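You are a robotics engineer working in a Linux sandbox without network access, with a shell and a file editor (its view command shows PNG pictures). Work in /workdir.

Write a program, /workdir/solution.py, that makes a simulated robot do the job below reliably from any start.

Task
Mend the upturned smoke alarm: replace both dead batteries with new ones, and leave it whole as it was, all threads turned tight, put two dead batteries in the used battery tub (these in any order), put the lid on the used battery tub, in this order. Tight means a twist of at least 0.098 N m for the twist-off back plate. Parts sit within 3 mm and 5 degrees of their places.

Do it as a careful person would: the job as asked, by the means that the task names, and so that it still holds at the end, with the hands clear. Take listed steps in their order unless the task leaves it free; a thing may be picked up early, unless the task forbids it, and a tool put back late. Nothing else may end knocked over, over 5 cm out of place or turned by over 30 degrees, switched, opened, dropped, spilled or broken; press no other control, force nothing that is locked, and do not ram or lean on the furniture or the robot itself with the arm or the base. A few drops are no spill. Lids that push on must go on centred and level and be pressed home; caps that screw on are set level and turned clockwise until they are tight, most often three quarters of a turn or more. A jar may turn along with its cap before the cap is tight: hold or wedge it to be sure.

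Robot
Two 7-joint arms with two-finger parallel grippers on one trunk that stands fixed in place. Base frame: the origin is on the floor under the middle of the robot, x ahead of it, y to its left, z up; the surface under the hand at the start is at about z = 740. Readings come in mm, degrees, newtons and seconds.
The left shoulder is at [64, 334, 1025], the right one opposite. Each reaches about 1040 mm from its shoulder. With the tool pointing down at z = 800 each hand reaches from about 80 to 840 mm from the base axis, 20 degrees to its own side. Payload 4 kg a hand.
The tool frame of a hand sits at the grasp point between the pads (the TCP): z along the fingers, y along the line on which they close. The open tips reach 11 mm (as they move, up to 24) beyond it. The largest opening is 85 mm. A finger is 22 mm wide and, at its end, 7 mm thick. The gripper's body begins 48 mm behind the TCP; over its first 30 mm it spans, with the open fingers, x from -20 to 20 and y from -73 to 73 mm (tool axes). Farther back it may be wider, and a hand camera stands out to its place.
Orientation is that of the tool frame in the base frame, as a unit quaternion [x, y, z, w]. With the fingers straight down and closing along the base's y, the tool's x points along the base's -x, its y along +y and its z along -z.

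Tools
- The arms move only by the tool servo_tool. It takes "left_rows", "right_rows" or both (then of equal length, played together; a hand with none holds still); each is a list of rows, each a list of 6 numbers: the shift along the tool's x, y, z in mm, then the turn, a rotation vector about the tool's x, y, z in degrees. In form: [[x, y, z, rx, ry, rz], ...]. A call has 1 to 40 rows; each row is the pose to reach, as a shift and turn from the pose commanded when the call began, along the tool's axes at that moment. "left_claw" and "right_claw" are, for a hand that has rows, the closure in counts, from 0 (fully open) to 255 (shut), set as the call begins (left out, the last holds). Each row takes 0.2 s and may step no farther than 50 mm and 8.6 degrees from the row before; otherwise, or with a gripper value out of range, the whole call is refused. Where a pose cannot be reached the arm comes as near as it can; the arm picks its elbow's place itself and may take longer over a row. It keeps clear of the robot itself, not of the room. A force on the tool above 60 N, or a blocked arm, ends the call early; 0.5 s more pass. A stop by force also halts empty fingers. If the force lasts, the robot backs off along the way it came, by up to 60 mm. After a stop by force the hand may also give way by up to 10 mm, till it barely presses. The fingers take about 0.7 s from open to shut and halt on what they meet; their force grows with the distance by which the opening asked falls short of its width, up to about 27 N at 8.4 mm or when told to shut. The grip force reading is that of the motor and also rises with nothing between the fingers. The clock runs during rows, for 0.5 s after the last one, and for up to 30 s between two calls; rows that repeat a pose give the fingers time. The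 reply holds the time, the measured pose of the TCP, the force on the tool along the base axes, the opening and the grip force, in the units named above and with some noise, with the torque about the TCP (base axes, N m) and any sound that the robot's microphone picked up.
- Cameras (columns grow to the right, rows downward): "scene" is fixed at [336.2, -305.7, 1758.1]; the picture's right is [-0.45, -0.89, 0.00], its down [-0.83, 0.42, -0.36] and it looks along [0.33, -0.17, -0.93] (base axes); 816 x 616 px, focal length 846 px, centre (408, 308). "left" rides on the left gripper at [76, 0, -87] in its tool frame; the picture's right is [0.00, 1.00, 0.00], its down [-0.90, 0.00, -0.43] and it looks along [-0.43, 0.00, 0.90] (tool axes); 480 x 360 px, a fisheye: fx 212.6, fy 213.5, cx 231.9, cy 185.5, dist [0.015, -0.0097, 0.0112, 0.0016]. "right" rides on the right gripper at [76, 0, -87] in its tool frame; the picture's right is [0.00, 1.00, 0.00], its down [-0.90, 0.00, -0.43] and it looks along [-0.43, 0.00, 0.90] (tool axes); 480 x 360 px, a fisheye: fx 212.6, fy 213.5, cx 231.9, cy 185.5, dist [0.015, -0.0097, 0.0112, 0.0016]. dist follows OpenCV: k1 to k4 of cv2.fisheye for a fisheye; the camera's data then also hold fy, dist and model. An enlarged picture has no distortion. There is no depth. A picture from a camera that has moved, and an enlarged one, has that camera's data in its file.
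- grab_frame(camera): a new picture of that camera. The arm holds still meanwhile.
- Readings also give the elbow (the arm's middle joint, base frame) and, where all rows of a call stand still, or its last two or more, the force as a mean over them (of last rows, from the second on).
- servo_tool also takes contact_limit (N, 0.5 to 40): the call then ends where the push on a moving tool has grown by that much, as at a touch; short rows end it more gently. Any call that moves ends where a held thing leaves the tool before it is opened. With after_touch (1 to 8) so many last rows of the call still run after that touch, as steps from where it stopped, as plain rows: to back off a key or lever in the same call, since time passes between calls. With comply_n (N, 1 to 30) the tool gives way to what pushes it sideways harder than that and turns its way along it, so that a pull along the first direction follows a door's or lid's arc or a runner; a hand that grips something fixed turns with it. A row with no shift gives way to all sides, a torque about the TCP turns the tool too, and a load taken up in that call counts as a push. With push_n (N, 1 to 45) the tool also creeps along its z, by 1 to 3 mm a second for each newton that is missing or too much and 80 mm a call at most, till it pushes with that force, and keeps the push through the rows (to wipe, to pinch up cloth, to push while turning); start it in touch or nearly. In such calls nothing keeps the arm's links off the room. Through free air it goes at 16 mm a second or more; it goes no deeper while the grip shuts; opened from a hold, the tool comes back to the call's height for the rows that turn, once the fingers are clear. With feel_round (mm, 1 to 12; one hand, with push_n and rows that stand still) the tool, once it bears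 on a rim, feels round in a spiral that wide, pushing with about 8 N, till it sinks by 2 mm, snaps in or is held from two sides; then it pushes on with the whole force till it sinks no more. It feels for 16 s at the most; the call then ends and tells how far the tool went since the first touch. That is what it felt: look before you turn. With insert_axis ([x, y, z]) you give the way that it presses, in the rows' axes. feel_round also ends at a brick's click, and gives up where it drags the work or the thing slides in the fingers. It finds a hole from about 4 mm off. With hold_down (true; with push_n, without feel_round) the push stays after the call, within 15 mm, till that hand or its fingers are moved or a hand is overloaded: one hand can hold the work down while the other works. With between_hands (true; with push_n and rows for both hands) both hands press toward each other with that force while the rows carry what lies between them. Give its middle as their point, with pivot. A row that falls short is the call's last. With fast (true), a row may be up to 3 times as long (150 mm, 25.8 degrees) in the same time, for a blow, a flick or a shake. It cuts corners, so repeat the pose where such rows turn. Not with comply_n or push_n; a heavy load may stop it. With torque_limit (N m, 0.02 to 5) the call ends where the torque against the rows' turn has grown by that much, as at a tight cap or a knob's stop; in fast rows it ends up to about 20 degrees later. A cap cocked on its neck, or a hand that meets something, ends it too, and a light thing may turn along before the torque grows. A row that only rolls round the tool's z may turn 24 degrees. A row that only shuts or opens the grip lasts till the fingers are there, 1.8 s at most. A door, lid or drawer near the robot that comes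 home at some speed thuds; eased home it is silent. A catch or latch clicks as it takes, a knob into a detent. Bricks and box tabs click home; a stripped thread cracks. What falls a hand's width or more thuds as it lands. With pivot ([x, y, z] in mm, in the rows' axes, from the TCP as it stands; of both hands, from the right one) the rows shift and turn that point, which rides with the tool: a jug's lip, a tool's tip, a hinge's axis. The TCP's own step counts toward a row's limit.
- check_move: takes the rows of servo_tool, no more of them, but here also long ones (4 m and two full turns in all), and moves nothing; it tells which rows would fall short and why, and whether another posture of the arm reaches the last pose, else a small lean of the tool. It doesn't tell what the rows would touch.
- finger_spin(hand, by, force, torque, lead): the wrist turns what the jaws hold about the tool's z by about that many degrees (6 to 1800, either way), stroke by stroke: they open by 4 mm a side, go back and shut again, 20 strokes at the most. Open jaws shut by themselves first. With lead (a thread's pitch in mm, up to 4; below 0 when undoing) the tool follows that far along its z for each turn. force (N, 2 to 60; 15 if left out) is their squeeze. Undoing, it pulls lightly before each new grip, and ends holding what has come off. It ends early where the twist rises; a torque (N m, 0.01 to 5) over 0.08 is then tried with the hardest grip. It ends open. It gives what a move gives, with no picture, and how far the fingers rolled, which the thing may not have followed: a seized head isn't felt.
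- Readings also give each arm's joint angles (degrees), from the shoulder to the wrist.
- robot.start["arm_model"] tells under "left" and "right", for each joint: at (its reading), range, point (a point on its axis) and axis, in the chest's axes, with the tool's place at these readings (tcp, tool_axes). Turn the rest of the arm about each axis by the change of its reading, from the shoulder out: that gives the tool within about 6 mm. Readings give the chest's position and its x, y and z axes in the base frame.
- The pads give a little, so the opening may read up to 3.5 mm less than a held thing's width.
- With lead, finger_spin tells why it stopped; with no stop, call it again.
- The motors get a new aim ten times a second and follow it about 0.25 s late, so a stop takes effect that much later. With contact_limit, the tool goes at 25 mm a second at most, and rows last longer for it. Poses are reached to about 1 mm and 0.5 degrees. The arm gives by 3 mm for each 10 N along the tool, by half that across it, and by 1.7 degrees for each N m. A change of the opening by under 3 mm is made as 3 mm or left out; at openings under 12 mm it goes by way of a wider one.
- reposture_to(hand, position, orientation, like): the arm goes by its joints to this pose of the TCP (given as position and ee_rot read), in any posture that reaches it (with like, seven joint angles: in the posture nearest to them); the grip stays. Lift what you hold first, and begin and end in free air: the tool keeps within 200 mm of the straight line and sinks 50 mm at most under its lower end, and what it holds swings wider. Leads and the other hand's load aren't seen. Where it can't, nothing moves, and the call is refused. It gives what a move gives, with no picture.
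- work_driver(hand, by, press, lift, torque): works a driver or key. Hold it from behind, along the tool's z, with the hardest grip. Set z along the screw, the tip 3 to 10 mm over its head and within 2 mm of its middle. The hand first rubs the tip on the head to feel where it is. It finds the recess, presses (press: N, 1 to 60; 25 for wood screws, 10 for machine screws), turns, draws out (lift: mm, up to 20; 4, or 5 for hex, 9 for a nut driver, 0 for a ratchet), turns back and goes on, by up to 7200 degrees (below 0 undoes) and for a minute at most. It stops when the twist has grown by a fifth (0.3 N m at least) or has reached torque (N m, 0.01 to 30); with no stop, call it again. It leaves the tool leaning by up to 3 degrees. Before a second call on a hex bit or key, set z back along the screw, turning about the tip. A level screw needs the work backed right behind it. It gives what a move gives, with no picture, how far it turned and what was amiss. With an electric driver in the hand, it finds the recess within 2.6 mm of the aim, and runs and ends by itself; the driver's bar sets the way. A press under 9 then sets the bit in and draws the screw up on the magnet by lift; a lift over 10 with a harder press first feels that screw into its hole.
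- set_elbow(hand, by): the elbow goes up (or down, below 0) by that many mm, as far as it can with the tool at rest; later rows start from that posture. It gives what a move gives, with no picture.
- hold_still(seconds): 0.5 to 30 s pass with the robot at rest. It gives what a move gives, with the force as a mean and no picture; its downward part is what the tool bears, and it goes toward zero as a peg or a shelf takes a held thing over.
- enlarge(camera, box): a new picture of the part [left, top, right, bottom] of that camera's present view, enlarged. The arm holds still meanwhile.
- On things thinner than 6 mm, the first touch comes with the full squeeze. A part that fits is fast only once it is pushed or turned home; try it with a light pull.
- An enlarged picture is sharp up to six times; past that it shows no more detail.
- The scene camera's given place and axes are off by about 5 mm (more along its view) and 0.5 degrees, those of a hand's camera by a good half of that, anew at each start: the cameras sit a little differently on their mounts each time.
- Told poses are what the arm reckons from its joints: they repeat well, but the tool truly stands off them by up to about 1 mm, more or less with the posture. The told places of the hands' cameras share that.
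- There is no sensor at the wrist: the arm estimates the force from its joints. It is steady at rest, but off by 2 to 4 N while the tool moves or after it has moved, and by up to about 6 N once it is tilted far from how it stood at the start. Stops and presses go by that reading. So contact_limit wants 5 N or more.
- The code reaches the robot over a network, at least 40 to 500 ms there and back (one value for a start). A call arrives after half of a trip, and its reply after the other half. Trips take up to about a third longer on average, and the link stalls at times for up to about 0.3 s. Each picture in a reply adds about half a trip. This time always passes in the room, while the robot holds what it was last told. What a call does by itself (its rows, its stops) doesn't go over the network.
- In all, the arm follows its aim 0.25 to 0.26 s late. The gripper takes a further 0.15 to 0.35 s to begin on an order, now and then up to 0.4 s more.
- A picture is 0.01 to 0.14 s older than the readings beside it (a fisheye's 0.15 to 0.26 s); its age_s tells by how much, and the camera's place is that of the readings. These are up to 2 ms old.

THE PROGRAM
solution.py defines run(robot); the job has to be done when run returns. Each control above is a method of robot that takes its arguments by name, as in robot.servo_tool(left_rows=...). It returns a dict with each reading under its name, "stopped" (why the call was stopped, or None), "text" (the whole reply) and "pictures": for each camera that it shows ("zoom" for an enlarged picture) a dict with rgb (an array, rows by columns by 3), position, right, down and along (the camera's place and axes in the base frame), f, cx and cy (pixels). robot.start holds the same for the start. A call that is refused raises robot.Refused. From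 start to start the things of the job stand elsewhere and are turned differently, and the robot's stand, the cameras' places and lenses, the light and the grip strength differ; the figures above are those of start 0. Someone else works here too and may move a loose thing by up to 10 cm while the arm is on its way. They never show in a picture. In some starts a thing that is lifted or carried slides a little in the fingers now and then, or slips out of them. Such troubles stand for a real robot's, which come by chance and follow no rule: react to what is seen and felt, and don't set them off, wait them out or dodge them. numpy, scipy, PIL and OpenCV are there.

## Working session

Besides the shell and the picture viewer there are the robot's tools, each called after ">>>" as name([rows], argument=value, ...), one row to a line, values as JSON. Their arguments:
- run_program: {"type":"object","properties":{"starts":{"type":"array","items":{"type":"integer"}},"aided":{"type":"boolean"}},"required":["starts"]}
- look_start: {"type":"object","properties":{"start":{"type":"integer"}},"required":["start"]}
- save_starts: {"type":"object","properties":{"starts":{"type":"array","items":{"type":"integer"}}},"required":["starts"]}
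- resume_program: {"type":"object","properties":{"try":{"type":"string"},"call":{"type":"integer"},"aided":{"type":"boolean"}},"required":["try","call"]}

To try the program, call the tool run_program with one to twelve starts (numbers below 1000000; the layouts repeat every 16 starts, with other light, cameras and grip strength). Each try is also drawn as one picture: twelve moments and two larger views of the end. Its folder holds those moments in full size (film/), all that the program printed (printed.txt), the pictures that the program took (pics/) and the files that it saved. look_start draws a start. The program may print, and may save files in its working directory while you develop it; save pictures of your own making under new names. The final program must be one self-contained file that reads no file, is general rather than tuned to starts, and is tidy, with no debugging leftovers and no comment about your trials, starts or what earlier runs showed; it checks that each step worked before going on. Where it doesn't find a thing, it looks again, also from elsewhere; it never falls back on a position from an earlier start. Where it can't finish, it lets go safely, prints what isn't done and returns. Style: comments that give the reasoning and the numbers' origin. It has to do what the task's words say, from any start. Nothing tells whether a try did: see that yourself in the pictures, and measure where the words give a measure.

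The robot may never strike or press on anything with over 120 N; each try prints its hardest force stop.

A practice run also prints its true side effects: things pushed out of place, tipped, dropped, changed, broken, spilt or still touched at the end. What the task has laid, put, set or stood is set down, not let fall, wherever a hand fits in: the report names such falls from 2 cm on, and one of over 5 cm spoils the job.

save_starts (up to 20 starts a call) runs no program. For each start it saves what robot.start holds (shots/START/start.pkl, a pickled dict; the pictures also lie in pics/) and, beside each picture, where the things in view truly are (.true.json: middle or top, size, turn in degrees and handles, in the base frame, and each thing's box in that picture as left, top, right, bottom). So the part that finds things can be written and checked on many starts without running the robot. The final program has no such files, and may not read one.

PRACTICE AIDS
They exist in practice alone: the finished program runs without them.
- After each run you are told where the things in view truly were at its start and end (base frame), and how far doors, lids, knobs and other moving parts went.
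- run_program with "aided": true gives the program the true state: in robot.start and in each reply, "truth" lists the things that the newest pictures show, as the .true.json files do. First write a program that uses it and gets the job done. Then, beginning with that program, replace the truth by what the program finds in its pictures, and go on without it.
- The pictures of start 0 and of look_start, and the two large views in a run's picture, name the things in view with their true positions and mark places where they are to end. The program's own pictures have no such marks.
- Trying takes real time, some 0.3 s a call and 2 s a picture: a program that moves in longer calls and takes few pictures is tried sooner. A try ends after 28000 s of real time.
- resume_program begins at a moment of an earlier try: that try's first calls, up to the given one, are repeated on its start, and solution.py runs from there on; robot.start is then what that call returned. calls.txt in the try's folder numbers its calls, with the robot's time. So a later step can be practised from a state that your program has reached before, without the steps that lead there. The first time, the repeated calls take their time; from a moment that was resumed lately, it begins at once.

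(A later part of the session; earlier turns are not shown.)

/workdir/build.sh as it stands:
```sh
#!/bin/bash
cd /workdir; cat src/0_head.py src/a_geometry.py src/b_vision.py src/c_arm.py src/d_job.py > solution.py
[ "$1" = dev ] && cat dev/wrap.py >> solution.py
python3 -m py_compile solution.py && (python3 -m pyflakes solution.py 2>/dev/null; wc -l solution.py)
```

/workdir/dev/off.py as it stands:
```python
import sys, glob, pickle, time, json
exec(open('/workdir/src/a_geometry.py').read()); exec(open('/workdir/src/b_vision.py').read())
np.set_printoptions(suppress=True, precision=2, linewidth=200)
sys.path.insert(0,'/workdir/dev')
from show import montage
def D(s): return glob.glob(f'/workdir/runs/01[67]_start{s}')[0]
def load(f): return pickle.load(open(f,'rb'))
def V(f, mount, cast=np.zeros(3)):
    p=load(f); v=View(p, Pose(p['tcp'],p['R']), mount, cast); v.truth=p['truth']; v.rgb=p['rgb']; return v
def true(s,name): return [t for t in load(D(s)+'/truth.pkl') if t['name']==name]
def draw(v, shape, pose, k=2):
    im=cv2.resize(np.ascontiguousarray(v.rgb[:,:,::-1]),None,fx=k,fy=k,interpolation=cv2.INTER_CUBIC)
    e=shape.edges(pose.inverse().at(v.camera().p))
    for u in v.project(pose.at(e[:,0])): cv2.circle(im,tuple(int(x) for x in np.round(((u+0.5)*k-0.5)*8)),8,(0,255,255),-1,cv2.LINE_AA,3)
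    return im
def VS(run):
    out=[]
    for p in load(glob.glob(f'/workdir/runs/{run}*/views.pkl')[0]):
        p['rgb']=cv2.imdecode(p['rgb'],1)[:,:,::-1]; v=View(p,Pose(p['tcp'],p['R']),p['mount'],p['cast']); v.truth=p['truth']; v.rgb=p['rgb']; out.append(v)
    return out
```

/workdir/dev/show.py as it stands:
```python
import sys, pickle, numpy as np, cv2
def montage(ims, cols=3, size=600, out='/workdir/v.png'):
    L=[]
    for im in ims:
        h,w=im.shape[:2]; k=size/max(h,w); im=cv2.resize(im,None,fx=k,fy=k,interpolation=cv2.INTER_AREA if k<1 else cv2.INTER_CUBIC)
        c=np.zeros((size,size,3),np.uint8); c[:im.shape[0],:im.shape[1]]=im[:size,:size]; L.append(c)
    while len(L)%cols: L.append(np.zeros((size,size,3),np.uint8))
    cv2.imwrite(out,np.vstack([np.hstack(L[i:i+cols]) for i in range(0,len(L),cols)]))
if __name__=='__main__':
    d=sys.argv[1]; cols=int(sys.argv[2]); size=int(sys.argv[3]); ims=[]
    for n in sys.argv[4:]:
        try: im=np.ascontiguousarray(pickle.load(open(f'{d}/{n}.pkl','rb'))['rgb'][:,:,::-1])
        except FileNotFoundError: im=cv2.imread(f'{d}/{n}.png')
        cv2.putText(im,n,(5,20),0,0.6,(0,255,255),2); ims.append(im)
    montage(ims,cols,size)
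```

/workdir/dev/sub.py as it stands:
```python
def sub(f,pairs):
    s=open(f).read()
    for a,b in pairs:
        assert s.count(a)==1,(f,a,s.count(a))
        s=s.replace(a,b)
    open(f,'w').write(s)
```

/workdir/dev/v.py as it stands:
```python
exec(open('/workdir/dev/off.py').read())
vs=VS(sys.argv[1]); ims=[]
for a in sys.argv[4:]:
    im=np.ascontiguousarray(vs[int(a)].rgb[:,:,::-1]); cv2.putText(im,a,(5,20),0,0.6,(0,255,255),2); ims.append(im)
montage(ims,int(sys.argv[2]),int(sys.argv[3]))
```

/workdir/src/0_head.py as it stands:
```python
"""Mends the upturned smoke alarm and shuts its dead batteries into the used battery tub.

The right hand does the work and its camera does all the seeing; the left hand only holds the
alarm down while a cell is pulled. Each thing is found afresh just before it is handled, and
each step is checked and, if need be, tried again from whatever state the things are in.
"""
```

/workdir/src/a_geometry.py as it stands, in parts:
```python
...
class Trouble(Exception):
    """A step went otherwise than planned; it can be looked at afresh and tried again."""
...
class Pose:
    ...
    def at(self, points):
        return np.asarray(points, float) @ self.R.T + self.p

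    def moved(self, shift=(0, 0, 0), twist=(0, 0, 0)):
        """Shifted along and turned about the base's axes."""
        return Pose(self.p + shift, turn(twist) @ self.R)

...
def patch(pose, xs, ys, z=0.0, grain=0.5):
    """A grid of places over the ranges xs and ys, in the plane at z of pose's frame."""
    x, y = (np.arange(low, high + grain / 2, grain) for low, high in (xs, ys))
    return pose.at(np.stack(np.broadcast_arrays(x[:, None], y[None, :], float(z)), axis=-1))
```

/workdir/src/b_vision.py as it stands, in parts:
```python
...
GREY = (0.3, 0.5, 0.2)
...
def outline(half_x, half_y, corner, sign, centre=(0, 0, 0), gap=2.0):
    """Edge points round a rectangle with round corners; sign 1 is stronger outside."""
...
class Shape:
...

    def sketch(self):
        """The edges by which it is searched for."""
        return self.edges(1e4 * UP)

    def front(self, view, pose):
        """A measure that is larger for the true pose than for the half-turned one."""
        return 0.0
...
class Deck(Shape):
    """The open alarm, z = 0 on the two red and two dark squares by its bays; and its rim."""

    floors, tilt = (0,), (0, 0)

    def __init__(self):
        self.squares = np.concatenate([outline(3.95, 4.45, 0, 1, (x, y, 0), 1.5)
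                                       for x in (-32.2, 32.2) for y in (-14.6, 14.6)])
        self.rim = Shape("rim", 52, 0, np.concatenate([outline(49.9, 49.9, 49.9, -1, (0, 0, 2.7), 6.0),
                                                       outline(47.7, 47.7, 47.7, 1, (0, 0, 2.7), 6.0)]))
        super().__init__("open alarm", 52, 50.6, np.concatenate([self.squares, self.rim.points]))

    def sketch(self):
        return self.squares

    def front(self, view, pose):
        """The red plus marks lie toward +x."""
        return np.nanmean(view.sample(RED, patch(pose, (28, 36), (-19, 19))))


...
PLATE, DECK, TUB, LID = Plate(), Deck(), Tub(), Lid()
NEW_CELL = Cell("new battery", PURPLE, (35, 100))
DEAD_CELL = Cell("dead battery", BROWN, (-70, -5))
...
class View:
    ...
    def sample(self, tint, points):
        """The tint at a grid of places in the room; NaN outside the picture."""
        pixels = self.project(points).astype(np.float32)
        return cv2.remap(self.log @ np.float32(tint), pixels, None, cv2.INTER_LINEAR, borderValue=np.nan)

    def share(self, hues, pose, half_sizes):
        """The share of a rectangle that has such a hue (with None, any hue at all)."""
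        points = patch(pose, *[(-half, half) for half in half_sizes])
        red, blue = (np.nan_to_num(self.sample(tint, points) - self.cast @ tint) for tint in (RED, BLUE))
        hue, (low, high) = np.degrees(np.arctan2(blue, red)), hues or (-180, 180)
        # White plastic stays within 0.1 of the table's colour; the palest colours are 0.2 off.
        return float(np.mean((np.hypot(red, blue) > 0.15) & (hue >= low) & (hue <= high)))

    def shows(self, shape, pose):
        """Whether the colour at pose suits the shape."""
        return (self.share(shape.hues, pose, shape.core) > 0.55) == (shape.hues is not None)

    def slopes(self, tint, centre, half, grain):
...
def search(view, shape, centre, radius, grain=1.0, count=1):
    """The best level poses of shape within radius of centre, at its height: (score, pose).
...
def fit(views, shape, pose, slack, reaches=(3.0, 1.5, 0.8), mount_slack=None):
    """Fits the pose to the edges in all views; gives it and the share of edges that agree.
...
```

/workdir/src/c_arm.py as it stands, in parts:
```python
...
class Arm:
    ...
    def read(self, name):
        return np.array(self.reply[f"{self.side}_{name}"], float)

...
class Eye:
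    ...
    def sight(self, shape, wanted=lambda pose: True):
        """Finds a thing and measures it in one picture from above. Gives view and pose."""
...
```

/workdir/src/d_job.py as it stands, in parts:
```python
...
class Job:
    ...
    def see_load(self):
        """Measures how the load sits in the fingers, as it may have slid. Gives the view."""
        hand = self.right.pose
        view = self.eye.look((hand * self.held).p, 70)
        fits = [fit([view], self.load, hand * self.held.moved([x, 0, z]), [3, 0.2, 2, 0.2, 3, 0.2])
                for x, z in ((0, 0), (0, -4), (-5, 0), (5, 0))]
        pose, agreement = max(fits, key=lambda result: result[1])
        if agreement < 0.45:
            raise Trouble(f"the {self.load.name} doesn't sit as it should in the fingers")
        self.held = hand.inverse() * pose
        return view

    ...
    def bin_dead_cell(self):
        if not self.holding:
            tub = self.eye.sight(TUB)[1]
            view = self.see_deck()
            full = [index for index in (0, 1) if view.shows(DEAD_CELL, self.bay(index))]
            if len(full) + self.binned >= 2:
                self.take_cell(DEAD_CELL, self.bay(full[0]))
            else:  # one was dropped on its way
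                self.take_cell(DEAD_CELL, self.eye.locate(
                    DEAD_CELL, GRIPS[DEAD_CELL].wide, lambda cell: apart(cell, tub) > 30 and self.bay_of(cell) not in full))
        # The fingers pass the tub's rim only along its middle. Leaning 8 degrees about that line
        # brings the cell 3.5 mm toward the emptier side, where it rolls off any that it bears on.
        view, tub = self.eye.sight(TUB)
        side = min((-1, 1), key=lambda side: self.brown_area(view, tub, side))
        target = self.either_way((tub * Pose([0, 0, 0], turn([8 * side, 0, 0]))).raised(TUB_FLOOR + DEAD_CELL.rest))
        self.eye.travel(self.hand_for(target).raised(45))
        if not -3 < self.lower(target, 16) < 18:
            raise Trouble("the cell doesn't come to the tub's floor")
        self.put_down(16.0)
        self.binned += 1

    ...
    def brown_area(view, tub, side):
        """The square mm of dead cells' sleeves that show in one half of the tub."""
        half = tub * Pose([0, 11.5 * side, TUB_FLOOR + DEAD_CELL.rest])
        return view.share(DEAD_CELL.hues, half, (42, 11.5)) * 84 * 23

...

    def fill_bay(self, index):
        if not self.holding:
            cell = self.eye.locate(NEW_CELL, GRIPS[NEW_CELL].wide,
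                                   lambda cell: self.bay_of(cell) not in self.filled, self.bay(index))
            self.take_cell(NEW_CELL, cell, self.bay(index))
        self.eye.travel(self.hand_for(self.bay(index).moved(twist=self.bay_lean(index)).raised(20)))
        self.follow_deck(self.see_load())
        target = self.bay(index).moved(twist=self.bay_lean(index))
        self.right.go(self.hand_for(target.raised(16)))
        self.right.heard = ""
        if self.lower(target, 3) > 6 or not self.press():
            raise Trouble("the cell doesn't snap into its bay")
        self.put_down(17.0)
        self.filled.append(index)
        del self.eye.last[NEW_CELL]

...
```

```bash
cd /workdir && L=runs/022_start33/log.txt; a=$(grep -n "> fill_bay" $L | head -1 | cut -d: -f1); grep "fit\|area\|lower\|table" <(head -$a $L) | cut -c1-170; sed -n "$a,+125p" $L | cut -c1-175 | sed 's/(right hand): the force.*/STOP/'
```

```text
    fit back plate 1 [ 650.  -419.4  796. ] y90.0 l[0. 0.] q0.60  TRUE d=[0.  0.6 1. ] dy=180.0 tilt 0
    fit back plate 6 [ 651.2 -419.7  795.9] y-89.9 l[0. 0.] q0.97  TRUE d=[0.2 0.3 0.9] dy=0.1 tilt 0
   table 739.86 mount [-0.19, -0.44, -3.09, -0.02, 0.17, 0.3]
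    fit back plate 1 [ 651.4 -420.   795.9] y90.1 l[0. 0.] q0.92  TRUE d=[0.4 0.  0.9] dy=-179.9 tilt 0
    fit back plate 2 [ 651.3 -419.9  796.1] y-89.9 l[-0.2 -0.2] q0.95  TRUE d=[0.3 0.1 1.1] dy=0.1 tilt 0
    fit rim 1 [ 651.3 -419.8  789.9] y-89.9 l[0. 0.] q0.50  TRUE d=[ 0.3  0.2 18.9] dy=0.1 tilt 0
    fit rim 1 [ 651.9 -420.   795.8] y-89.9 l[0. 0.] q0.35  TRUE d=[ 0.9  0.  24.8] dy=0.1 tilt 0
> lower [ 511.2 -419.7  744.9] y-89.9 l[0. 0.] 4
<  lower 0.58
    fit back plate 1 [ 511.5 -420.1  744.9] y90.4 l[0. 0.] q0.97  TRUE d=[ 0.5 -0.1  0.9] dy=-179.6 tilt 0
    fit open alarm 1 [ 651.2 -419.7  790.5] y90.6 l[0. 0.] q0.98  TRUE d=[ 0.2  0.3 19.5] dy=-179.4 tilt 0
    fit tub 1 [ 573.  -245.4  775.1] y63.4 l[0. 0.] q0.66  TRUE d=[ 0.  -0.4 17.1] dy=-179.6 tilt 0
    fit open alarm 1 [ 651.3 -419.5  790.5] y90.6 l[0. 0.] q0.95  TRUE d=[ 0.3  0.5 19.5] dy=-179.4 tilt 0
    fit open alarm 1 [ 651.3 -420.4  790.5] y-89.4 l[0. 0.] q0.78  TRUE d=[ 0.3 -0.4 19.5] dy=-0.4 tilt 0
    fit tub 1 [ 573.2 -245.4  775.1] y63.1 l[0. 0.] q0.96  TRUE d=[ 0.2 -0.4 17.1] dy=-179.9 tilt 0
    area 0
    area 0
> lower [ 576.2 -246.9  751.1] y-116.9 l[-3.6 -7.1] 16
<  lower -0.17
    fit tub 1 [ 574.3 -245.2  775.1] y63.0 l[0. 0.] q0.96  TRUE d=[ 0.3 -0.2 17.1] dy=180.0 tilt 0
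    area 343
    area 301
    fit tub 1 [ 574.5 -245.2  775.1] y62.9 l[0. 0.] q0.96  TRUE d=[ 0.5 -0.2 17.1] dy=179.9 tilt 0
    fit open alarm 1 [ 651.3 -420.2  790.5] y90.5 l[0. 0.] q0.95  TRUE d=[ 0.3 -0.2 19.5] dy=-179.5 tilt 0
    fit open alarm 1 [ 651.1 -420.3  790.5] y-89.2 l[0. 0.] q0.77  TRUE d=[ 0.1 -0.3 19.5] dy=-0.2 tilt 0
    fit tub 1 [ 574.3 -245.4  775.1] y62.9 l[0. 0.] q0.95  TRUE d=[ 0.3 -0.4 17.1] dy=179.9 tilt 0
    area 349
    area 295
> lower [ 571.3 -243.9  751.1] y-117.1 l[3.6 7.1] 16
<  lower 13.42
    fit tub 1 [ 575.3 -245.3  775.1] y62.9 l[0. 0.] q0.96  TRUE d=[ 0.3  0.7 17.1] dy=179.9 tilt 0
    area 582
    area 751
> fill_bay 0
> locate new battery 26.00  [ 636.5 -420.5  783. ] y-89.2 l[0. 0.]
> inspect new battery [ 582.5 -548.5  746.9] y84.0 l[0. 0.] 
      #189 t334 r [ 592.9 -459.   850.2] y84.4 F [0.8 0.5 0.2] Tz -0.03 op 44.9 {'right_claw': 120}  
      #190 view 66
<  inspect ( [ 583.8 -548.5  746.9] y85.0 l[0. 0.])
    fit new battery 1 [ 583.6 -548.6  746.9] y82.7 l[0. 0.] q0.72  TRUE d=[ 0.6 -0.6 -4.1] dy=179.7 tilt 0
      #191 t337 r [ 584.3 -548.9  850.3] y82.7 F [-0.2  0.1 -0.3] Tz -0.05 op 26.9 {'right_claw': 176}  
      #192 view 67
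    fit new battery 2 [ 583.5 -548.   750.7] y-97.5 l[ 0.7 -0.1] q0.88  TRUE d=[ 0.5  0.  -0.3] dy=-0.5 tilt 0
<  locate [ 583.5 -548.   750.7] y-97.5 l[ 0.7 -0.1]
> take_cell new battery [ 583.5 -548.   750.7] y-97.5 l[ 0.7 -0.1] [ 636.5 -420.5  783. ] y-89.2 l[0. 0.]
> grip new battery [ 583.5 -548.   750.7] y-97.5 l[ 0.7 -0.1] [ 636.5 -420.5  783. ] y-89.2 l[0. 0.]
      #193 t339 r [ 583.8 -547.7  850.4] y82.7 F [-0.7  0.5  1.5] Tz 0.06 op 26.9 {'right_claw': 176}  
      #194 t341 r [ 583.1 -548.5  787.7] y82.7 F [-1.  -1.9  0.4] Tz -0.06 op 26.9   
> feel [ 583.5 -548.   770.2] y82.5 l[0. 0.] 2.00
      #195 t343 r [ 584.2 -548.1  770.3] y82.1 F [-0.5  0.6  1.7] Tz 0.08 op 26.9 {'contact_limit': 6}  
<  feel 0.14
      #196 t345 r [ 584.3 -548.1  770.5] y82.1 F [-0.4  0.5  1.9] Tz 0.08 op 13.9 {'right_claw': 255}  
   held [  0.    0.  -19.8] y180.0 l[0. 0.]  TRUE d=[ 1.3 -0.1 -0.3] dy=-0.9 tilt 0
      #197 t347 r [ 583.6 -547.5  850. ] y82.1 F [-1.3 -0.1 -0.2] Tz -0.19 op 13.9   
      #198 t349 r [ 638.6 -420.8  849.7] y90.6 F [-1.7 -1.4  0.1] Tz -0.12 op 13.9   
      #199 t350 r [ 639.4 -420.9  822.9] y90.6 F [ 0.2 -0.5 -0.9] Tz -0.03 op 13.9   
> see_load
      #200 view 68
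    fit new battery 1 [ 638.6 -420.2  802.5] y-89.4 l[1.3 2.9] q0.72  TRUE d=[ 0.6  0.8 -1.5] dy=-0.4 tilt 2
    fit new battery 1 [ 638.3 -419.9  798.8] y-89.2 l[-3.7  2.9] q0.59  TRUE d=[ 0.3  1.1 -5.2] dy=-0.2 tilt 2
    fit new battery 1 [ 638.7 -425.7  802.6] y-89.4 l[1.1 2.9] q0.57  TRUE d=[ 0.7 -4.7 -1.4] dy=-0.4 tilt 2
    fit new battery 1 [ 638.4 -414.5  802.2] y-89.4 l[0.6 2.9] q0.51  TRUE d=[ 0.4  6.5 -1.8] dy=-0.4 tilt 2
<  see_load 
   held [  0.6  -0.2 -20.4] y-180.0 l[-0.  -1.2]  TRUE d=[ 0.6  0.8 -1.5] dy=-0.4 tilt 2
    fit open alarm 1 [ 651.1 -420.3  790.5] y-89.3 l[0. 0.] q0.71  TRUE d=[ 0.1 -0.3 19.5] dy=-0.3 tilt 0
      #201 t352 r [ 638.2 -419.9  819.6] y90.6 F [ 0.7 -0.3 -0.3] Tz -0.09 op 13.9   
> lower [ 636.5 -420.5  783. ] y-89.3 l[-0.  3.] 3
> feel [ 636.9 -420.9  795.4] y90.7 l[-1.2  3. ] 11
      #202 t355 r [ 637.5 -420.9  802.8] y90.6 F [0.5 0.6 1.2] Tz -0.05 op 13.9 {'contact_limit': 6} STOP
<  feel 7.45
<  lower -0.55
> press
      #203 t356 r [ 637.5 -420.7  802.7] y90.6 F [0.2 0.9 2.9] Tz -0.09 op 13.9   
      #204 t358 r [ 637.3 -420.6  802.6] y90.6 F [0.5 1.6 5.4] Tz -0.04 op 13.9   
      #205 t359 r [ 637.4 -420.7  802.6] y90.6 F [0.2 1.5 7.1] Tz -0.03 op 13.9   
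      #206 t360 r [ 637.5 -420.9  802.4] y90.8 F [-0.4  1.5  9.7] Tz -0.03 op 13.9   heard: snap
<  press True
> put_down 17.00
      #207 t362 r [ 637.2 -420.5  802.8] y90.6 F [-0.3  1.7  0.9] Tz -0.01 op 13.9   
      #208 t364 r [ 637.1 -420.9  802.6] y91.1 F [-0.5 -0.9  0.6] Tz -0.11 op 17.7 {'right_claw': 203}  
      #209 t365 r [ 637.1 -420.8  802.7] y91.1 F [-0.4 -0.9  0.6] Tz -0.11 op 17.7   
      #210 t366 r [ 638.7 -420.3  822.3] y91.1 F [ 0.9  0.1 -0.9] Tz -0.13 op 17.7   
      #211 t368 r [ 638.1 -420.4  849.8] y91.1 F [-1.3 -0.6 -0.7] Tz -0.2 op 17.7   
> bay_is_filled 0
> inspect open alarm [ 651.3 -420.2  790.5] y-89.5 l[0. 0.] 
      #212 t370 r [ 650.2 -330.   850.2] y90.5 F [-0.9 -0.4  0.7] Tz -0.21 op 44.9 {'right_claw': 120}  
      #213 view 69
<  inspect ( [ 650.  -420.2  790.5] y91.4 l[0. 0.])
    fit open alarm 1 [ 650.3 -419.6  790.5] y91.2 l[0. 0.] q0.94  TRUE d=[ 0.3  0.4 19.5] dy=-179.8 tilt 0
<  bay_is_filled True
> fill_bay 1
> locate new battery 26.00  [ 664.9 -419.3  783. ] y-88.8 l[0. 0.]
> inspect new battery [ 582.5 -548.5  746.9] y84.0 l[0. 0.] 
      #214 t374 r [ 591.9 -459.   849.9] y84.2 F [ 0.5 -0.8 -0.9] Tz -0.06 op 44.9 {'right_claw': 120}  
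      #215 view 70
      #216 t376 r [ 639.5 -466.6  849.4] y84.7 F [-1.1  0.3  0.2] Tz -0.2 op 44.9 {'right_claw': 120}  
      #217 view 71
<  inspect ( [ 631.9 -556.3  746.9] y85.0 l[0. 0.])
    fit new battery 1 [ 631.6 -555.8  746.9] y82.6 l[0. 0.] q0.72  TRUE d=[ 0.6 -0.8 -4.1] dy=0.6 tilt 0
      #218 t382 r [ 632.4 -544.1  848.7] y-120.3 F [-0.3 -0.6 -0.5] Tz 0.04 op 26.9 {'right_claw': 176}  
      #219 t384 r [ 631.5 -555.9  849.5] y-97.2 F [ 0.1  0.4 -0.8] Tz -0.15 op 26.9 {'right_claw': 176}  
      #220 view 72
    fit new battery 2 [ 631.7 -555.3  750.1] y82.4 l[-0.7  0.1] q0.92  TRUE d=[ 0.7 -0.3 -0.9] dy=0.4 tilt 0
<  locate [ 631.7 -555.3  750.1] y82.4 l[-0.7  0.1]
> take_cell new battery [ 631.7 -555.3  750.1] y82.4 l[-0.7  0.1] [ 664.9 -419.3  783. ] y-88.8 l[0. 0.]
> grip new battery [ 631.7 -555.3  750.1] y82.4 l[-0.7  0.1] [ 664.9 -419.3  783. ] y-88.8 l[0. 0.]
      #221 t386 r [ 632.5 -555.4  849.5] y-97.7 F [1.  1.  0.1] Tz -0.07 op 26.9 {'right_claw': 176}  
      #222 t388 r [ 631.5 -555.2  787.8] y-97.7 F [-1.7  0.3 -0.1] Tz -0.06 op 26.9   
> feel [ 631.7 -555.3  769.5] y-97.6 l[0. 0.] 2.00
      #223 t390 r [ 631.4 -555.3  770. ] y-97.7 F [-0.6  0.4  1.7] Tz 0.28 op 26.9 {'contact_limit': 6}  
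<  feel 0.46
      #224 t392 r [ 631.4 -555.3  770. ] y-97.7 F [-0.5  0.3  1.6] Tz 0.29 op 13.9 {'right_claw': 255}  
   held [ -0.    0.  -19.9] y180.0 l[0. 0.]  TRUE d=[ 0.4 -0.3 -0.9] dy=0.3 tilt 0
      #225 t394 r [ 631.7 -555.8  849.5] y-97.7 F [-0.1  0.3 -1.1] Tz -0.14 op 13.9   
      #226 t399 r [ 660.4 -432.   849.9] y106.7 F [-0.2  0.2  0.5] Tz -0.06 op 13.9   
      #227 t401 r [ 662.6 -419.5  851. ] y91.3 F [-0.4 -2.  -0.4] Tz -0.03 op 13.9   
      #228 t402 r [ 662.4 -418.8  822.2] y91.4 F [-0.5 -0.9  1.1] Tz -0.03 op 13.9   
> see_load
      #229 view 73
    fit new battery 1 [ 663.8 -418.5  802.1] y-88.6 l[ 1.6 -3.3] q0.65  TRUE d=[ 0.8  1.5 -1.9] dy=0.4 tilt 2
    fit new battery 1 [ 663.9 -417.9  798.1] y-88.7 l[-3.3 -3.4] q0.67  TRUE d=[ 0.9  2.1 -5.9] dy=0.3 tilt 2
    fit new battery 1 [ 663.9 -424.6  801.3] y-88.6 l[-0.7 -3.3] q0.59  TRUE d=[ 0.9 -4.6 -2.7] dy=0.4 tilt 2
    fit new battery 1 [ 663.7 -412.5  801.4] y-88.6 l[ 0.3 -3.3] q0.49  TRUE d=[ 0.7  7.5 -2.6] dy=0.4 tilt 2
<  see_load 
   held [  0.7  -0.1 -24.2] y-180.0 l[-0.   3.7]  TRUE d=[ 0.9  2.1 -5.9] dy=0.3 tilt 2
    fit open alarm 1 [ 649.9 -419.7  790.5] y-88.8 l[0. 0.] q0.73  TRUE d=[-0.1  0.3 19.5] dy=0.2 tilt 0
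      #230 t404 r [ 662.8 -421.6  823.5] y91.3 F [-1.7 -1.1 -0.2] Tz -0.1 op 13.9   
> lower [ 664.5 -419.3  783. ] y-88.8 l[ 0.1 -3. ] 3
> feel [ 663.6 -421.1  799.1] y91.3 l[ 3.8 -2.9] 11
      #231 t407 r [ 663.4 -421.6  803.5] y91.3 F [-0.6 -0.1  2.3] Tz 0.04 op 13.9 {'contact_limit': 6}  STOP
<  feel 4.47
<  lower -3.53
> press
      #232 t408 r [ 663.7 -421.7  803.3] y91.2 F [-1.4 -0.6  4.6] Tz -0.01 op 13.9   
      #233 t410 r [ 663.8 -421.7  803.3] y91.2 F [-2.1 -0.5  6.2] Tz -0.04 op 13.9   
      #234 t411 r [ 664.  -421.9  803.3] y91.2 F [-2.6 -0.3  7.6] Tz -0.07 op 13.9   
      #235 t412 r [ 664.2 -421.4  802.6] y91.2 F [-3.2 -0.1  9.9] Tz -0.08 op 13.9   heard: snap
<  press True
> put_down 17.00
      #236 t414 r [ 664.1 -421.4  802.6] y91.1 F [-0.3 -1.   1.4] Tz 0.0 op 13.9   
      #237 t415 r [ 664.1 -421.4  802.6] y91.1 F [-0.6 -1.1  1. ] Tz 0.01 op 17.7 {'right_claw': 203}  
      #238 t416 r [ 664.1 -421.4  802.6] y91.1 F [-0.6 -1.   1. ] Tz 0.0 op 17.7   
      #239 t418 r [ 662.9 -422.6  822.4] y91.2 F [ 0.2  0.  -0.1] Tz -0.36 op 17.7   
      #240 t420 r [ 663.6 -423.2  849.3] y91.2 F [ 0.  -0.8 -1. ] Tz -0.17 op 17.7   
> bay_is_filled 1
> inspect open alarm [ 650.3 -419.6  790.5] y-88.8 l[0. 0.] 
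      #241 t422 r [ 648.1 -329.5  850.3] y91.0 F [ 0.6 -1.1  1.2] Tz -0.02 op 44.9 {'right_claw': 120}  
      #242 view 74
> inspect open alarm [ 735.3 -419.6  790.5] y-88.8 l[0. 0.] 
      #243 t424 r [ 733.1 -329.8  849.8] y91.1 F [-0.5  0.5  1. ] Tz -0.18 op 44.9 {'right_claw': 120}  
      #244 view 75
      #245 t429 r [ 611.5 -477.   849.9] y-142.2 F [ 0.6 -0.8 -0.4] Tz 0.02 op 44.9 {'right_claw': 120}  
      #246 view 76
      #247 t431 r [ 594.1 -493.3  849.8] y-145.3 F [ 0.5 -0.2  1.1] Tz -0.1 op 44.9 {'right_claw': 120}  
      #248 view 77
> inspect open alarm [ 692.8 -346.   790.5] y-88.8 l[0. 0.] 
      #249 t436 r [ 690.7 -255.9  849.9] y91.1 F [-0.3  0.2  1.5] Tz -0.13 op 44.9 {'right_claw': 120}  
      #250 view 78
      #251 t440 r [ 576.8 -419.   850.3] y-170.4 F [-0.9  0.5 -0.5] Tz -0.07 op 44.9 {'right_claw': 120}  
```

```bash
cd /workdir && L=runs/022_start33/log.txt; a=$(grep -n "> fill_bay" $L | head -1 | cut -d: -f1); head -$a $L | grep "^> \(insp\|surv\|bin\|plate_is\|count\)\|^<  insp" | cut -c1-90 | head -60; python3 dev/v.py 022 3 660 68 73 74
```

```text
> survey 0
> inspect back plate [ 650.5 -418.5  796. ] y88.5 l[0. 0.] 
<  inspect ( [ 650.5 -419.8  796. ] y90.6 l[0. 0.])
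> inspect back plate [ 651.2 -419.7  795.9] y-89.9 l[0. 0.] 
<  inspect ( [ 651.2 -419.7  795.9] y90.6 l[0. 0.])
> plate_is_off
> inspect back plate [ 511.1 -419.7  745.4] y-90.2 l[0.1 0.1] 
<  inspect ( [ 511.1 -419.7  744.9] y90.6 l[0. 0.])
> inspect open alarm [ 651.2 -419.7  790.5] y-89.9 l[0. 0.] 
> inspect open alarm [ 736.2 -419.7  790.5] y-89.9 l[0. 0.] 
> inspect open alarm [ 693.7 -346.1  790.5] y-89.9 l[0. 0.] 
> inspect open alarm [ 608.7 -346.1  790.5] y-89.9 l[0. 0.] 
> inspect open alarm [ 566.2 -419.7  790.5] y-89.9 l[0. 0.] 
> inspect open alarm [ 608.7 -493.3  790.5] y-89.9 l[0. 0.] 
> inspect open alarm [ 693.7 -493.3  790.5] y-89.9 l[0. 0.] 
> survey 0
> inspect open alarm [ 650.5 -418.5  790.5] y90.9 l[0. 0.] 
> inspect open alarm [ 611.5 -495.   790.5] y61.8 l[0. 0.] 
> inspect open alarm [ 634.  -379.   790.5] y40.0 l[0. 0.] 
> survey 85
> inspect open alarm [ 650.5 -419.   790.5] y90.9 l[0. 0.] 
> inspect open alarm [ 638.5 -458.5  790.5] y3.6 l[0. 0.] 
<  inspect ( [ 651.5 -419.5  790.5] y91.4 l[0. 0.])
> bin_dead_cell
> inspect tub [ 572.  -246.   775.1] y61.8 l[0. 0.] 
<  inspect ( [ 573.3 -244.7  775.1] y63.0 l[0. 0.])
> inspect open alarm [ 651.2 -419.7  790.5] y-89.4 l[0. 0.] 
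<  inspect ( [ 651.2 -419.7  790.5] y91.4 l[0. 0.])
> inspect tub [ 573.  -245.4  775.1] y63.4 l[0. 0.] 
<  inspect ( [ 573.  -245.4  775.1] y63.0 l[0. 0.])
> count_binned
> inspect tub [ 573.2 -245.4  775.1] y63.1 l[0. 0.] 
<  inspect ( [ 574.5 -245.4  775.1] y63.0 l[0. 0.])
> bin_dead_cell
> inspect tub [ 574.3 -245.2  775.1] y63.0 l[0. 0.] 
<  inspect ( [ 574.3 -245.2  775.1] y63.0 l[0. 0.])
> inspect open alarm [ 651.3 -419.5  790.5] y-89.4 l[0. 0.] 
<  inspect ( [ 651.3 -419.5  790.5] y91.4 l[0. 0.])
> inspect tub [ 574.5 -245.2  775.1] y62.9 l[0. 0.] 
<  inspect ( [ 574.5 -245.2  775.1] y63.0 l[0. 0.])
> count_binned
> inspect tub [ 574.3 -245.4  775.1] y62.9 l[0. 0.] 
<  inspect ( [ 575.6 -245.4  775.1] y63.0 l[0. 0.])
```

View /workdir/v.png

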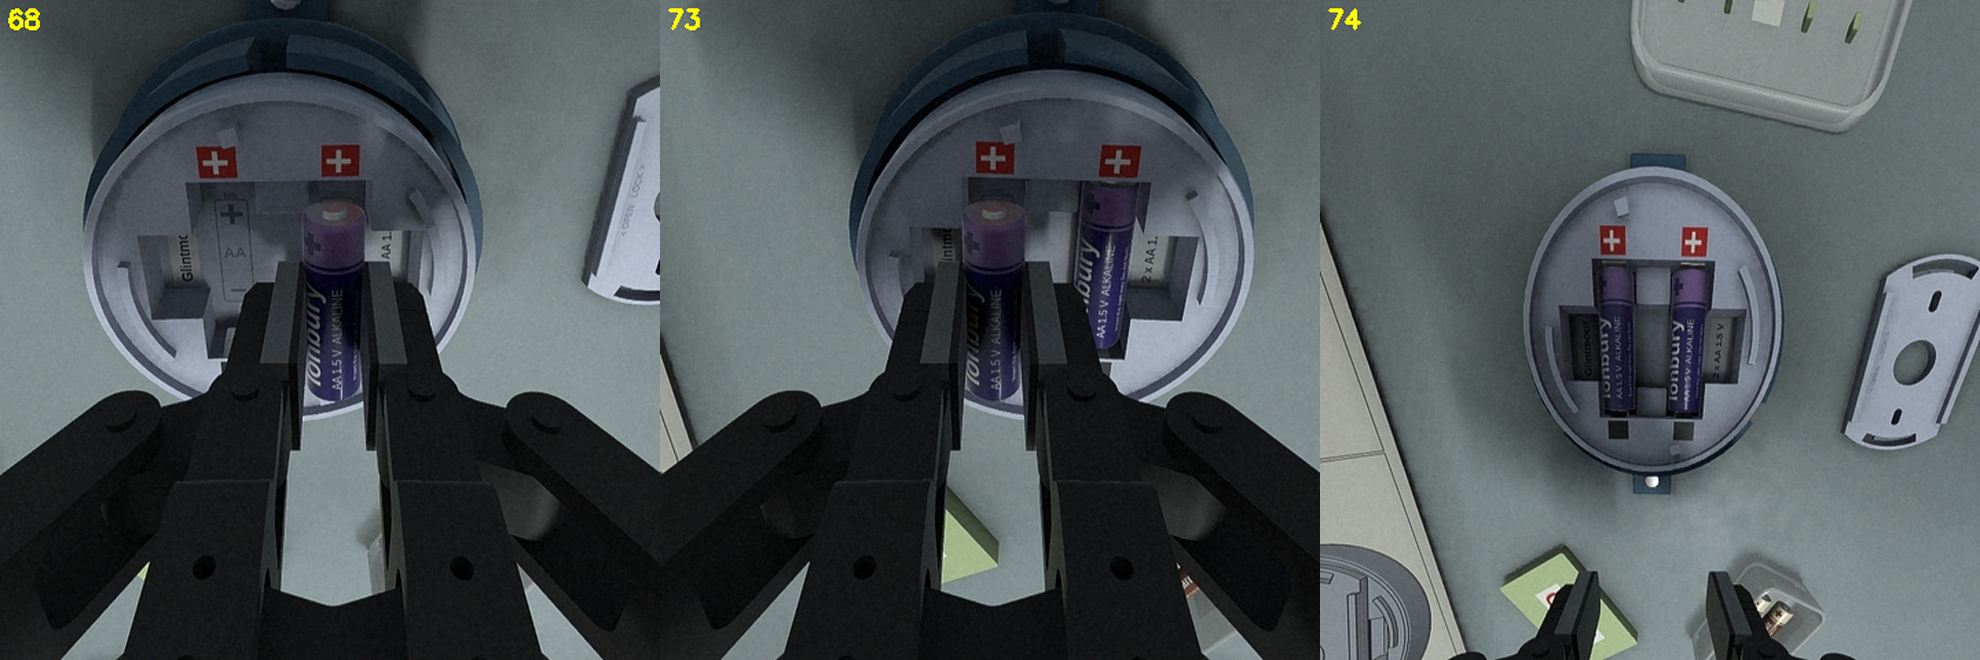

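```bash
cd /workdir && cat > /tmp/t14.py <<'E'
exec(open('dev/off.py').read())
vs=VS('022'); print(vs[0].cast)
for i in (18,74):
    v=vs[i]; s,p=search(v,DECK,np.array([650.5,-420,790.5]),65,1.3,1)[0]; print(i,s,p.p,v.share(None,p,DECK.core))
v=vs[17]; s,p=search(v,PLATE,np.array([511,-420,745]),65,1.3,1)[0]; print(s,p.p,v.share(None,p,PLATE.core))
E
python3 /tmp/t14.py
```

```text
[-0.09  0.    0.  ]
18 0.553114116191864 [ 651.8 -420.   790.5] 0.43196672608437314
74 0.5880239009857178 [ 651.8 -420.   790.5] 0.47423818012053304
0.9251056909561157 [ 511. -420.  745.] 0.006875477463712758
```

```bash
cd /workdir && cat > /tmp/t15.py <<'E'
exec(open('dev/off.py').read())
vs=VS(sys.argv[1]); print(len(vs))
NM={PLATE:'twist-off',DECK:'upturned',TUB:'used battery tub',LID:'green tub lid',NEW_CELL:'fresh',DEAD_CELL:'dead batt'}
res={s:([],[]) for s in NM}
seen=[]
for i,v in enumerate(vs):
    if v.hand.p[2]>870: continue
    key=np.r_[v.hand.p,v.hand.yaw,i//60*100]
    if any(np.abs(key-k).max()<5 for k in seen): continue
    seen.append(key)
    c=v.hand.at([-90,0,0])
    for sh in NM:
        hits=[]
        for fl in sh.floors[::2]:
            hits+=[(s,p) for s,p in search(v,sh,np.r_[c[:2],740+sh.rest+fl],65,1.3,2) if sh.hues is None or v.shows(sh,p)]
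        if not hits: continue
        s,p=max(hits,key=lambda h:h[0])
        if s<0.25: continue
        p,q=fit([v],sh,p,[3,3,0,0,0,3])
        ok=any(NM[sh] in t['name'] and 'centre' in t and np.hypot(*(p.p[:2]-t['centre'][:2]))<6 for t in v.truth)
        res[sh][not ok].append((round(s,2),round(q,2),i))
for sh in NM:
    print(sh.name,'TRUE',sorted(res[sh][0])[:14]); print('    FALSE by score',sorted(res[sh][1])[::-1][:6],'by q',sorted(res[sh][1],key=lambda r:-r[1])[:6])
E
time python3 /tmp/t15.py 022
```

```text
357
back plate TRUE [(0.88, 0.93, 6), (0.9, 0.9, 205), (0.9, 0.9, 246), (0.9, 0.91, 125), (0.9, 0.91, 327), (0.91, 0.91, 84), (0.92, 0.91, 28)]
    FALSE by score [(0.55, 0.31, 275), (0.52, 0.26, 19), (0.52, 0.25, 211), (0.51, 0.29, 129), (0.51, 0.29, 34), (0.51, 0.23, 252)] by q [(0.48, 0.41, 208), (0.37, 0.38, 9), (0.39, 0.37, 68), (0.39, 0.37, 277), (0.47, 0.34, 23), (0.49, 0.34, 31)]
open alarm TRUE [(0.44, 0.6, 198), (0.44, 0.61, 281), (0.45, 0.62, 320), (0.45, 0.63, 77), (0.46, 0.61, 241), (0.47, 0.96, 203), (0.47, 0.98, 149), (0.48, 0.96, 21), (0.48, 0.98, 109), (0.49, 0.96, 270), (0.49, 0.98, 123), (0.5, 0.93, 242), (0.5, 0.96, 329), (0.5, 0.97, 82)]
    FALSE by score [(0.56, 0.27, 330), (0.55, 0.28, 249), (0.55, 0.15, 28), (0.54, 0.28, 87), (0.54, 0.27, 208), (0.54, 0.19, 318)] by q [(0.42, 0.31, 73), (0.52, 0.29, 31), (0.49, 0.29, 90), (0.34, 0.29, 156), (0.44, 0.28, 7), (0.43, 0.28, 63)]
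tub TRUE [(0.98, 0.67, 56), (0.98, 0.95, 59), (0.98, 0.96, 60)]
    FALSE by score [(0.78, 0.16, 6), (0.77, 0.15, 80), (0.73, 0.18, 326), (0.73, 0.18, 124), (0.72, 0.19, 325), (0.72, 0.19, 242)] by q [(0.64, 0.32, 330), (0.65, 0.3, 315), (0.69, 0.29, 125), (0.64, 0.29, 128), (0.69, 0.29, 246), (0.7, 0.28, 84)]
lid TRUE []
    FALSE by score [] by q []
new battery TRUE [(0.58, 0.21, 75), (0.59, 0.3, 193), (0.59, 0.33, 154), (0.59, 0.37, 323), (0.59, 0.39, 315), (0.59, 0.47, 121), (0.6, 0.25, 354), (0.6, 0.31, 80), (0.6, 0.47, 331), (0.6, 0.49, 153), (0.6, 0.49, 209), (0.6, 0.51, 272), (0.6, 0.58, 110), (0.61, 0.26, 212)]
    FALSE by score [(0.71, 0.26, 126), (0.71, 0.23, 351), (0.71, 0.21, 284), (0.7, 0.3, 206), (0.65, 0.41, 123), (0.63, 0.38, 112)] by q [(0.62, 0.57, 140), (0.55, 0.5, 249), (0.56, 0.49, 330), (0.6, 0.48, 91), (0.58, 0.48, 250), (0.59, 0.45, 155)]
dead battery TRUE [(0.74, 0.23, 28), (0.78, 0.52, 62), (0.8, 0.84, 60), (0.82, 0.61, 23), (0.83, 0.61, 26)]
    FALSE by score [(0.82, 0.65, 29), (0.81, 0.67, 54), (0.81, 0.59, 35), (0.8, 0.63, 21), (0.8, 0.52, 20), (0.8, 0.49, 24)] by q [(0.78, 0.81, 32), (0.81, 0.67, 54), (0.82, 0.65, 29), (0.8, 0.63, 21), (0.67, 0.61, 31), (0.81, 0.59, 35)]
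real	4m7.847s
user	4m1.118s
sys	0m6.490s
```

```bash
cd /workdir && cat > /tmp/t16.py <<'E'
exec(open('dev/off.py').read())
vs=VS('022')
T=[203,149,21,109,270,123,242,329,82,18,74]; F=[330,249,28,87,208,318,60,17]
def sq(g): return np.concatenate([outline(3.95+g, 4.45+g, 0, 1, (x, y, 0), 1.5) for x in (-32.2, 32.2) for y in (-14.6, 14.6)])
for name,pts in (('g0',sq(0)),('g.6',sq(.6)),('g1',sq(1)),('g.6+rim',np.concatenate([sq(.6),outline(50.5,50.5,50.5,-1,gap=4)])),('g.6+rim2',np.concatenate([sq(.6),outline(51.2,51.2,51.2,-1,gap=4)]))):
    DECK.sketch=lambda: pts
    t=[];f=[]
    for i in T+F:
        v=vs[i]; c=v.hand.at([-90,0,0])
        for s,p in search(v,DECK,np.r_[c[:2],790.5],65,1.3,3):
            (t if np.hypot(*(p.p[:2]-[650.5,-420]))<4 else f).append(round(s,2))
    print(name,sorted(t),sorted(f)[::-1][:5])
E
time python3 /tmp/t16.py
```

```text
g0 [0.47, 0.47, 0.47, 0.47, 0.48, 0.48, 0.49, 0.5, 0.5, 0.52, 0.57] [0.56, 0.55, 0.54, 0.54, 0.54]
g.6 [0.39, 0.4, 0.4, 0.42, 0.42, 0.43, 0.45, 0.45, 0.49] [0.53, 0.51, 0.47, 0.46, 0.46]
g1 [0.41, 0.41, 0.41, 0.42, 0.42, 0.43, 0.43, 0.44, 0.47, 0.48, 0.49] [0.5, 0.49, 0.44, 0.44, 0.44]
g.6+rim [0.51, 0.52, 0.52, 0.53, 0.53, 0.54, 0.56, 0.57, 0.57, 0.57, 0.6] [0.3, 0.29, 0.28, 0.28, 0.28]
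g.6+rim2 [0.55, 0.56, 0.57, 0.57, 0.58, 0.58, 0.59, 0.59, 0.59, 0.6, 0.63] [0.3, 0.28, 0.27, 0.27, 0.27]
real	0m15.976s
user	0m14.963s
sys	0m1.263s
```

```bash
cd /workdir && cat > /tmp/t17.py <<'E'
exec(open('dev/off.py').read())
vs=VS('022'); v=vs[74]
s,p=search(v,DECK,np.array([650.5,-420,790.5]),10,1.3,1)[0]; d,q=fit([v],DECK,p,[3,3,0,0,0,3]); print(s,p.p,p.yaw,d.p,d.yaw,q)
for g in (1.3,1.0,0.8,0.6): print(g,[round(search(v,DECK,np.array([650.5+o,-420+o,790.5]),10,g,1)[0][0],2) for o in (0,.3,.6,.9)])
P=patch(d,(-50,50),(-50,50),0,0.65); G=v.sample(GREY,P); S=cv2.GaussianBlur(G,(0,0),1.6)
im=[cv2.resize(cv2.cvtColor(np.uint8(np.clip((x-3.2)*120,0,255)),cv2.COLOR_GRAY2BGR),None,fx=4,fy=4,interpolation=cv2.INTER_NEAREST) for x in (G,S)]
montage(im,2,600)
E
python3 /tmp/t17.py
```

```text
0.5880239009857178 [ 651.8 -420.   790.5] 91.38676832336631 [ 651.41 -420.2   790.5 ] 90.27765177687733 0.9461122155189514
1.3 [0.59, 0.54, 0.52, 0.55]
1.0 [0.72, 0.66, 0.67, 0.69]
0.8 [0.84, 0.74, 0.81, 0.82]
0.6 [0.91, 0.93, 0.91, 0.93]
```

View /workdir/v.png

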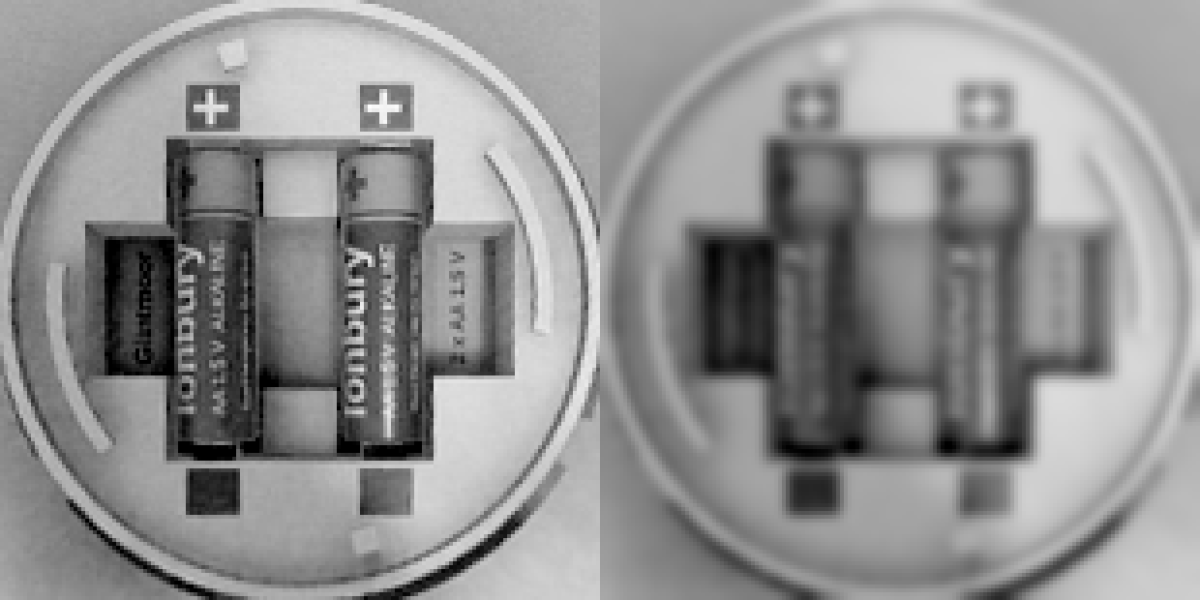

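```bash
cd /workdir && cat > /tmp/t16.py <<'E'
exec(open('dev/off.py').read())
vs=VS('022')
T=[203,149,21,109,270,123,242,329,82,18,74,57,61,69,71]; F=[330,249,28,87,208,318,60,17,6,15]
def cross():
    well,chan=outline(26.2,21.8,0,1),outline(12.4,35,0,1)
    return np.concatenate([well[np.abs(well[:,0,0])>12.4],chan[np.abs(chan[:,0,1])>21.8]])
for name,pts in (('cross',cross()),('cross+rim',np.concatenate([cross(),outline(51,51,51,-1,gap=4)])),):
    DECK.sketch=lambda: pts
    t=[];f=[]
    for i in T+F:
        v=vs[i]; c=v.hand.at([-90,0,0])
        for s,p in search(v,DECK,np.r_[c[:2],790.5],65,1.3,3):
            (t if np.hypot(*(p.p[:2]-[650.5,-420]))<4 else f).append((round(s,2),i,round(p.yaw)))
    print(name,sorted(t),sorted(f)[::-1][:5])
E
time python3 /tmp/t16.py
```

```text
cross [(0.74, 57, 91), (0.75, 123, 91), (0.77, 18, 91), (0.77, 109, 88), (0.77, 203, 91), (0.78, 21, 91), (0.78, 74, 91), (0.79, 82, 91), (0.79, 149, 88), (0.79, 242, 88), (0.8, 69, 91), (0.82, 270, 88), (0.82, 329, 91)] [(0.51, 249, 82), (0.5, 330, 82), (0.5, 87, 82), (0.49, 330, 164), (0.49, 329, 110)]
cross+rim [(0.48, 6, 0), (0.67, 270, 88), (0.72, 109, 88), (0.72, 149, 88), (0.73, 203, 91), (0.74, 57, 91), (0.74, 123, 91), (0.75, 21, 91), (0.75, 74, 91), (0.76, 82, 91), (0.76, 242, 88), (0.79, 329, 88), (0.8, 18, 91), (0.8, 69, 91)] [(0.28, 330, 82), (0.28, 87, 79), (0.27, 249, 82), (0.27, 242, 13), (0.27, 208, 79)]
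real	0m10.139s
user	0m9.435s
sys	0m0.936s
```

```bash
cd /workdir && python3 - <<'E'
exec(open('dev/sub.py').read())
sub('src/b_vision.py',[
("""    floors, tilt = (0,), (0, 0)

    def __init__(self):
        self.squares = np.concatenate([outline(3.95, 4.45, 0, 1, (x, y, 0), 1.5)
                                       for x in (-32.2, 32.2) for y in (-14.6, 14.6)])
""","""    sure, floors, tilt = 0.56, (0,), (0, 0)

    def __init__(self):
        squares = [outline(3.95, 4.45, 0, 1, (x, y, 0), 1.5) for x in (-32.2, 32.2) for y in (-14.6, 14.6)]
"""),
("np.concatenate([self.squares, self.rim.points]))","np.concatenate(squares + [self.rim.points]))"),
("""    def sketch(self):
        return self.squares
""","""    def sketch(self):
        \"\"\"The squares are too fine to search by: the rim, and the cross of cell well and finger channel.\"\"\"
        well, channel = outline(26.2, 21.8, 0, 1), outline(12.4, 35.0, 0, 1)
        return np.concatenate([well[np.abs(well[:, 0, 0]) > 12.4], channel[np.abs(channel[:, 0, 1]) > 21.8],
                               outline(51.0, 51.0, 51.0, -1, gap=4.0)])
"""),
('''"""The share of a rectangle that has such a hue (with None, any hue at all)."""''','''"""The share of a rectangle whose hue lies in that range."""'''),
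("""        hue, (low, high) = np.degrees(np.arctan2(blue, red)), hues or (-180, 180)
""","""        hue = np.degrees(np.arctan2(blue, red))
"""),
("(hue >= low) & (hue <= high)","(hue >= hues[0]) & (hue <= hues[1])"),
('''        """Whether the colour at pose suits the shape."""
        return (self.share(shape.hues, pose, shape.core) > 0.55) == (shape.hues is not None)
''','''        """Whether the colour at pose suits the shape. A colourless one must just not be the green lid."""
        if shape.hues is None:
            return self.share(LID.hues, pose, shape.core) < 0.4
        return self.share(shape.hues, pose, shape.core) > 0.55
'''),
])
sub('src/d_job.py',[
("""        fits = [fit([view], self.load, hand * self.held.moved([x, 0, z]), [3, 0.2, 2, 0.2, 3, 0.2])
                for x, z in ((0, 0), (0, -4), (-5, 0), (5, 0))]
        pose, agreement = max(fits, key=lambda result: result[1])
        if agreement < 0.45:
            raise Trouble(f"the {self.load.name} doesn't sit as it should in the fingers")
""","""        pose, agreement = None, 0.35
        for x, z in ((0, 0), (0, -4), (-5, 0), (5, 0)):  # a slide must fit clearly better than none
            other, share = fit([view], self.load, hand * self.held.moved([x, 0, z]), [3, 0.2, 2, 0.2, 3, 0.2])
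            if share > agreement + 0.1:
                pose, agreement = other, share
        if pose is None:
            raise Trouble(f"the {self.load.name} doesn't sit as it should in the fingers")
"""),
("""        # The fingers pass the tub's rim only along its middle. Leaning 8 degrees about that line
        # brings the cell 3.5 mm toward the emptier side, where it rolls off any that it bears on.
        view, tub = self.eye.sight(TUB)
        side = min((-1, 1), key=lambda side: self.brown_area(view, tub, side))
""","""        # The fingers pass the tub's rim only along its middle. Leaning 8 degrees about that line
        # brings the second cell 3.5 mm toward the emptier side, so that it rolls off the first.
        view, tub = self.eye.sight(TUB)
        side = min((-1, 1), key=lambda side: self.brown_area(view, tub, side)) if self.binned else 0
"""),
("""    def fill_bay(self, index):
        if not self.holding:
""","""    def fill_bay(self, index):
        if index in self.filled:
            return
        if not self.holding:
"""),
])
E
./build.sh dev
```

```text
1206 solution.py
```

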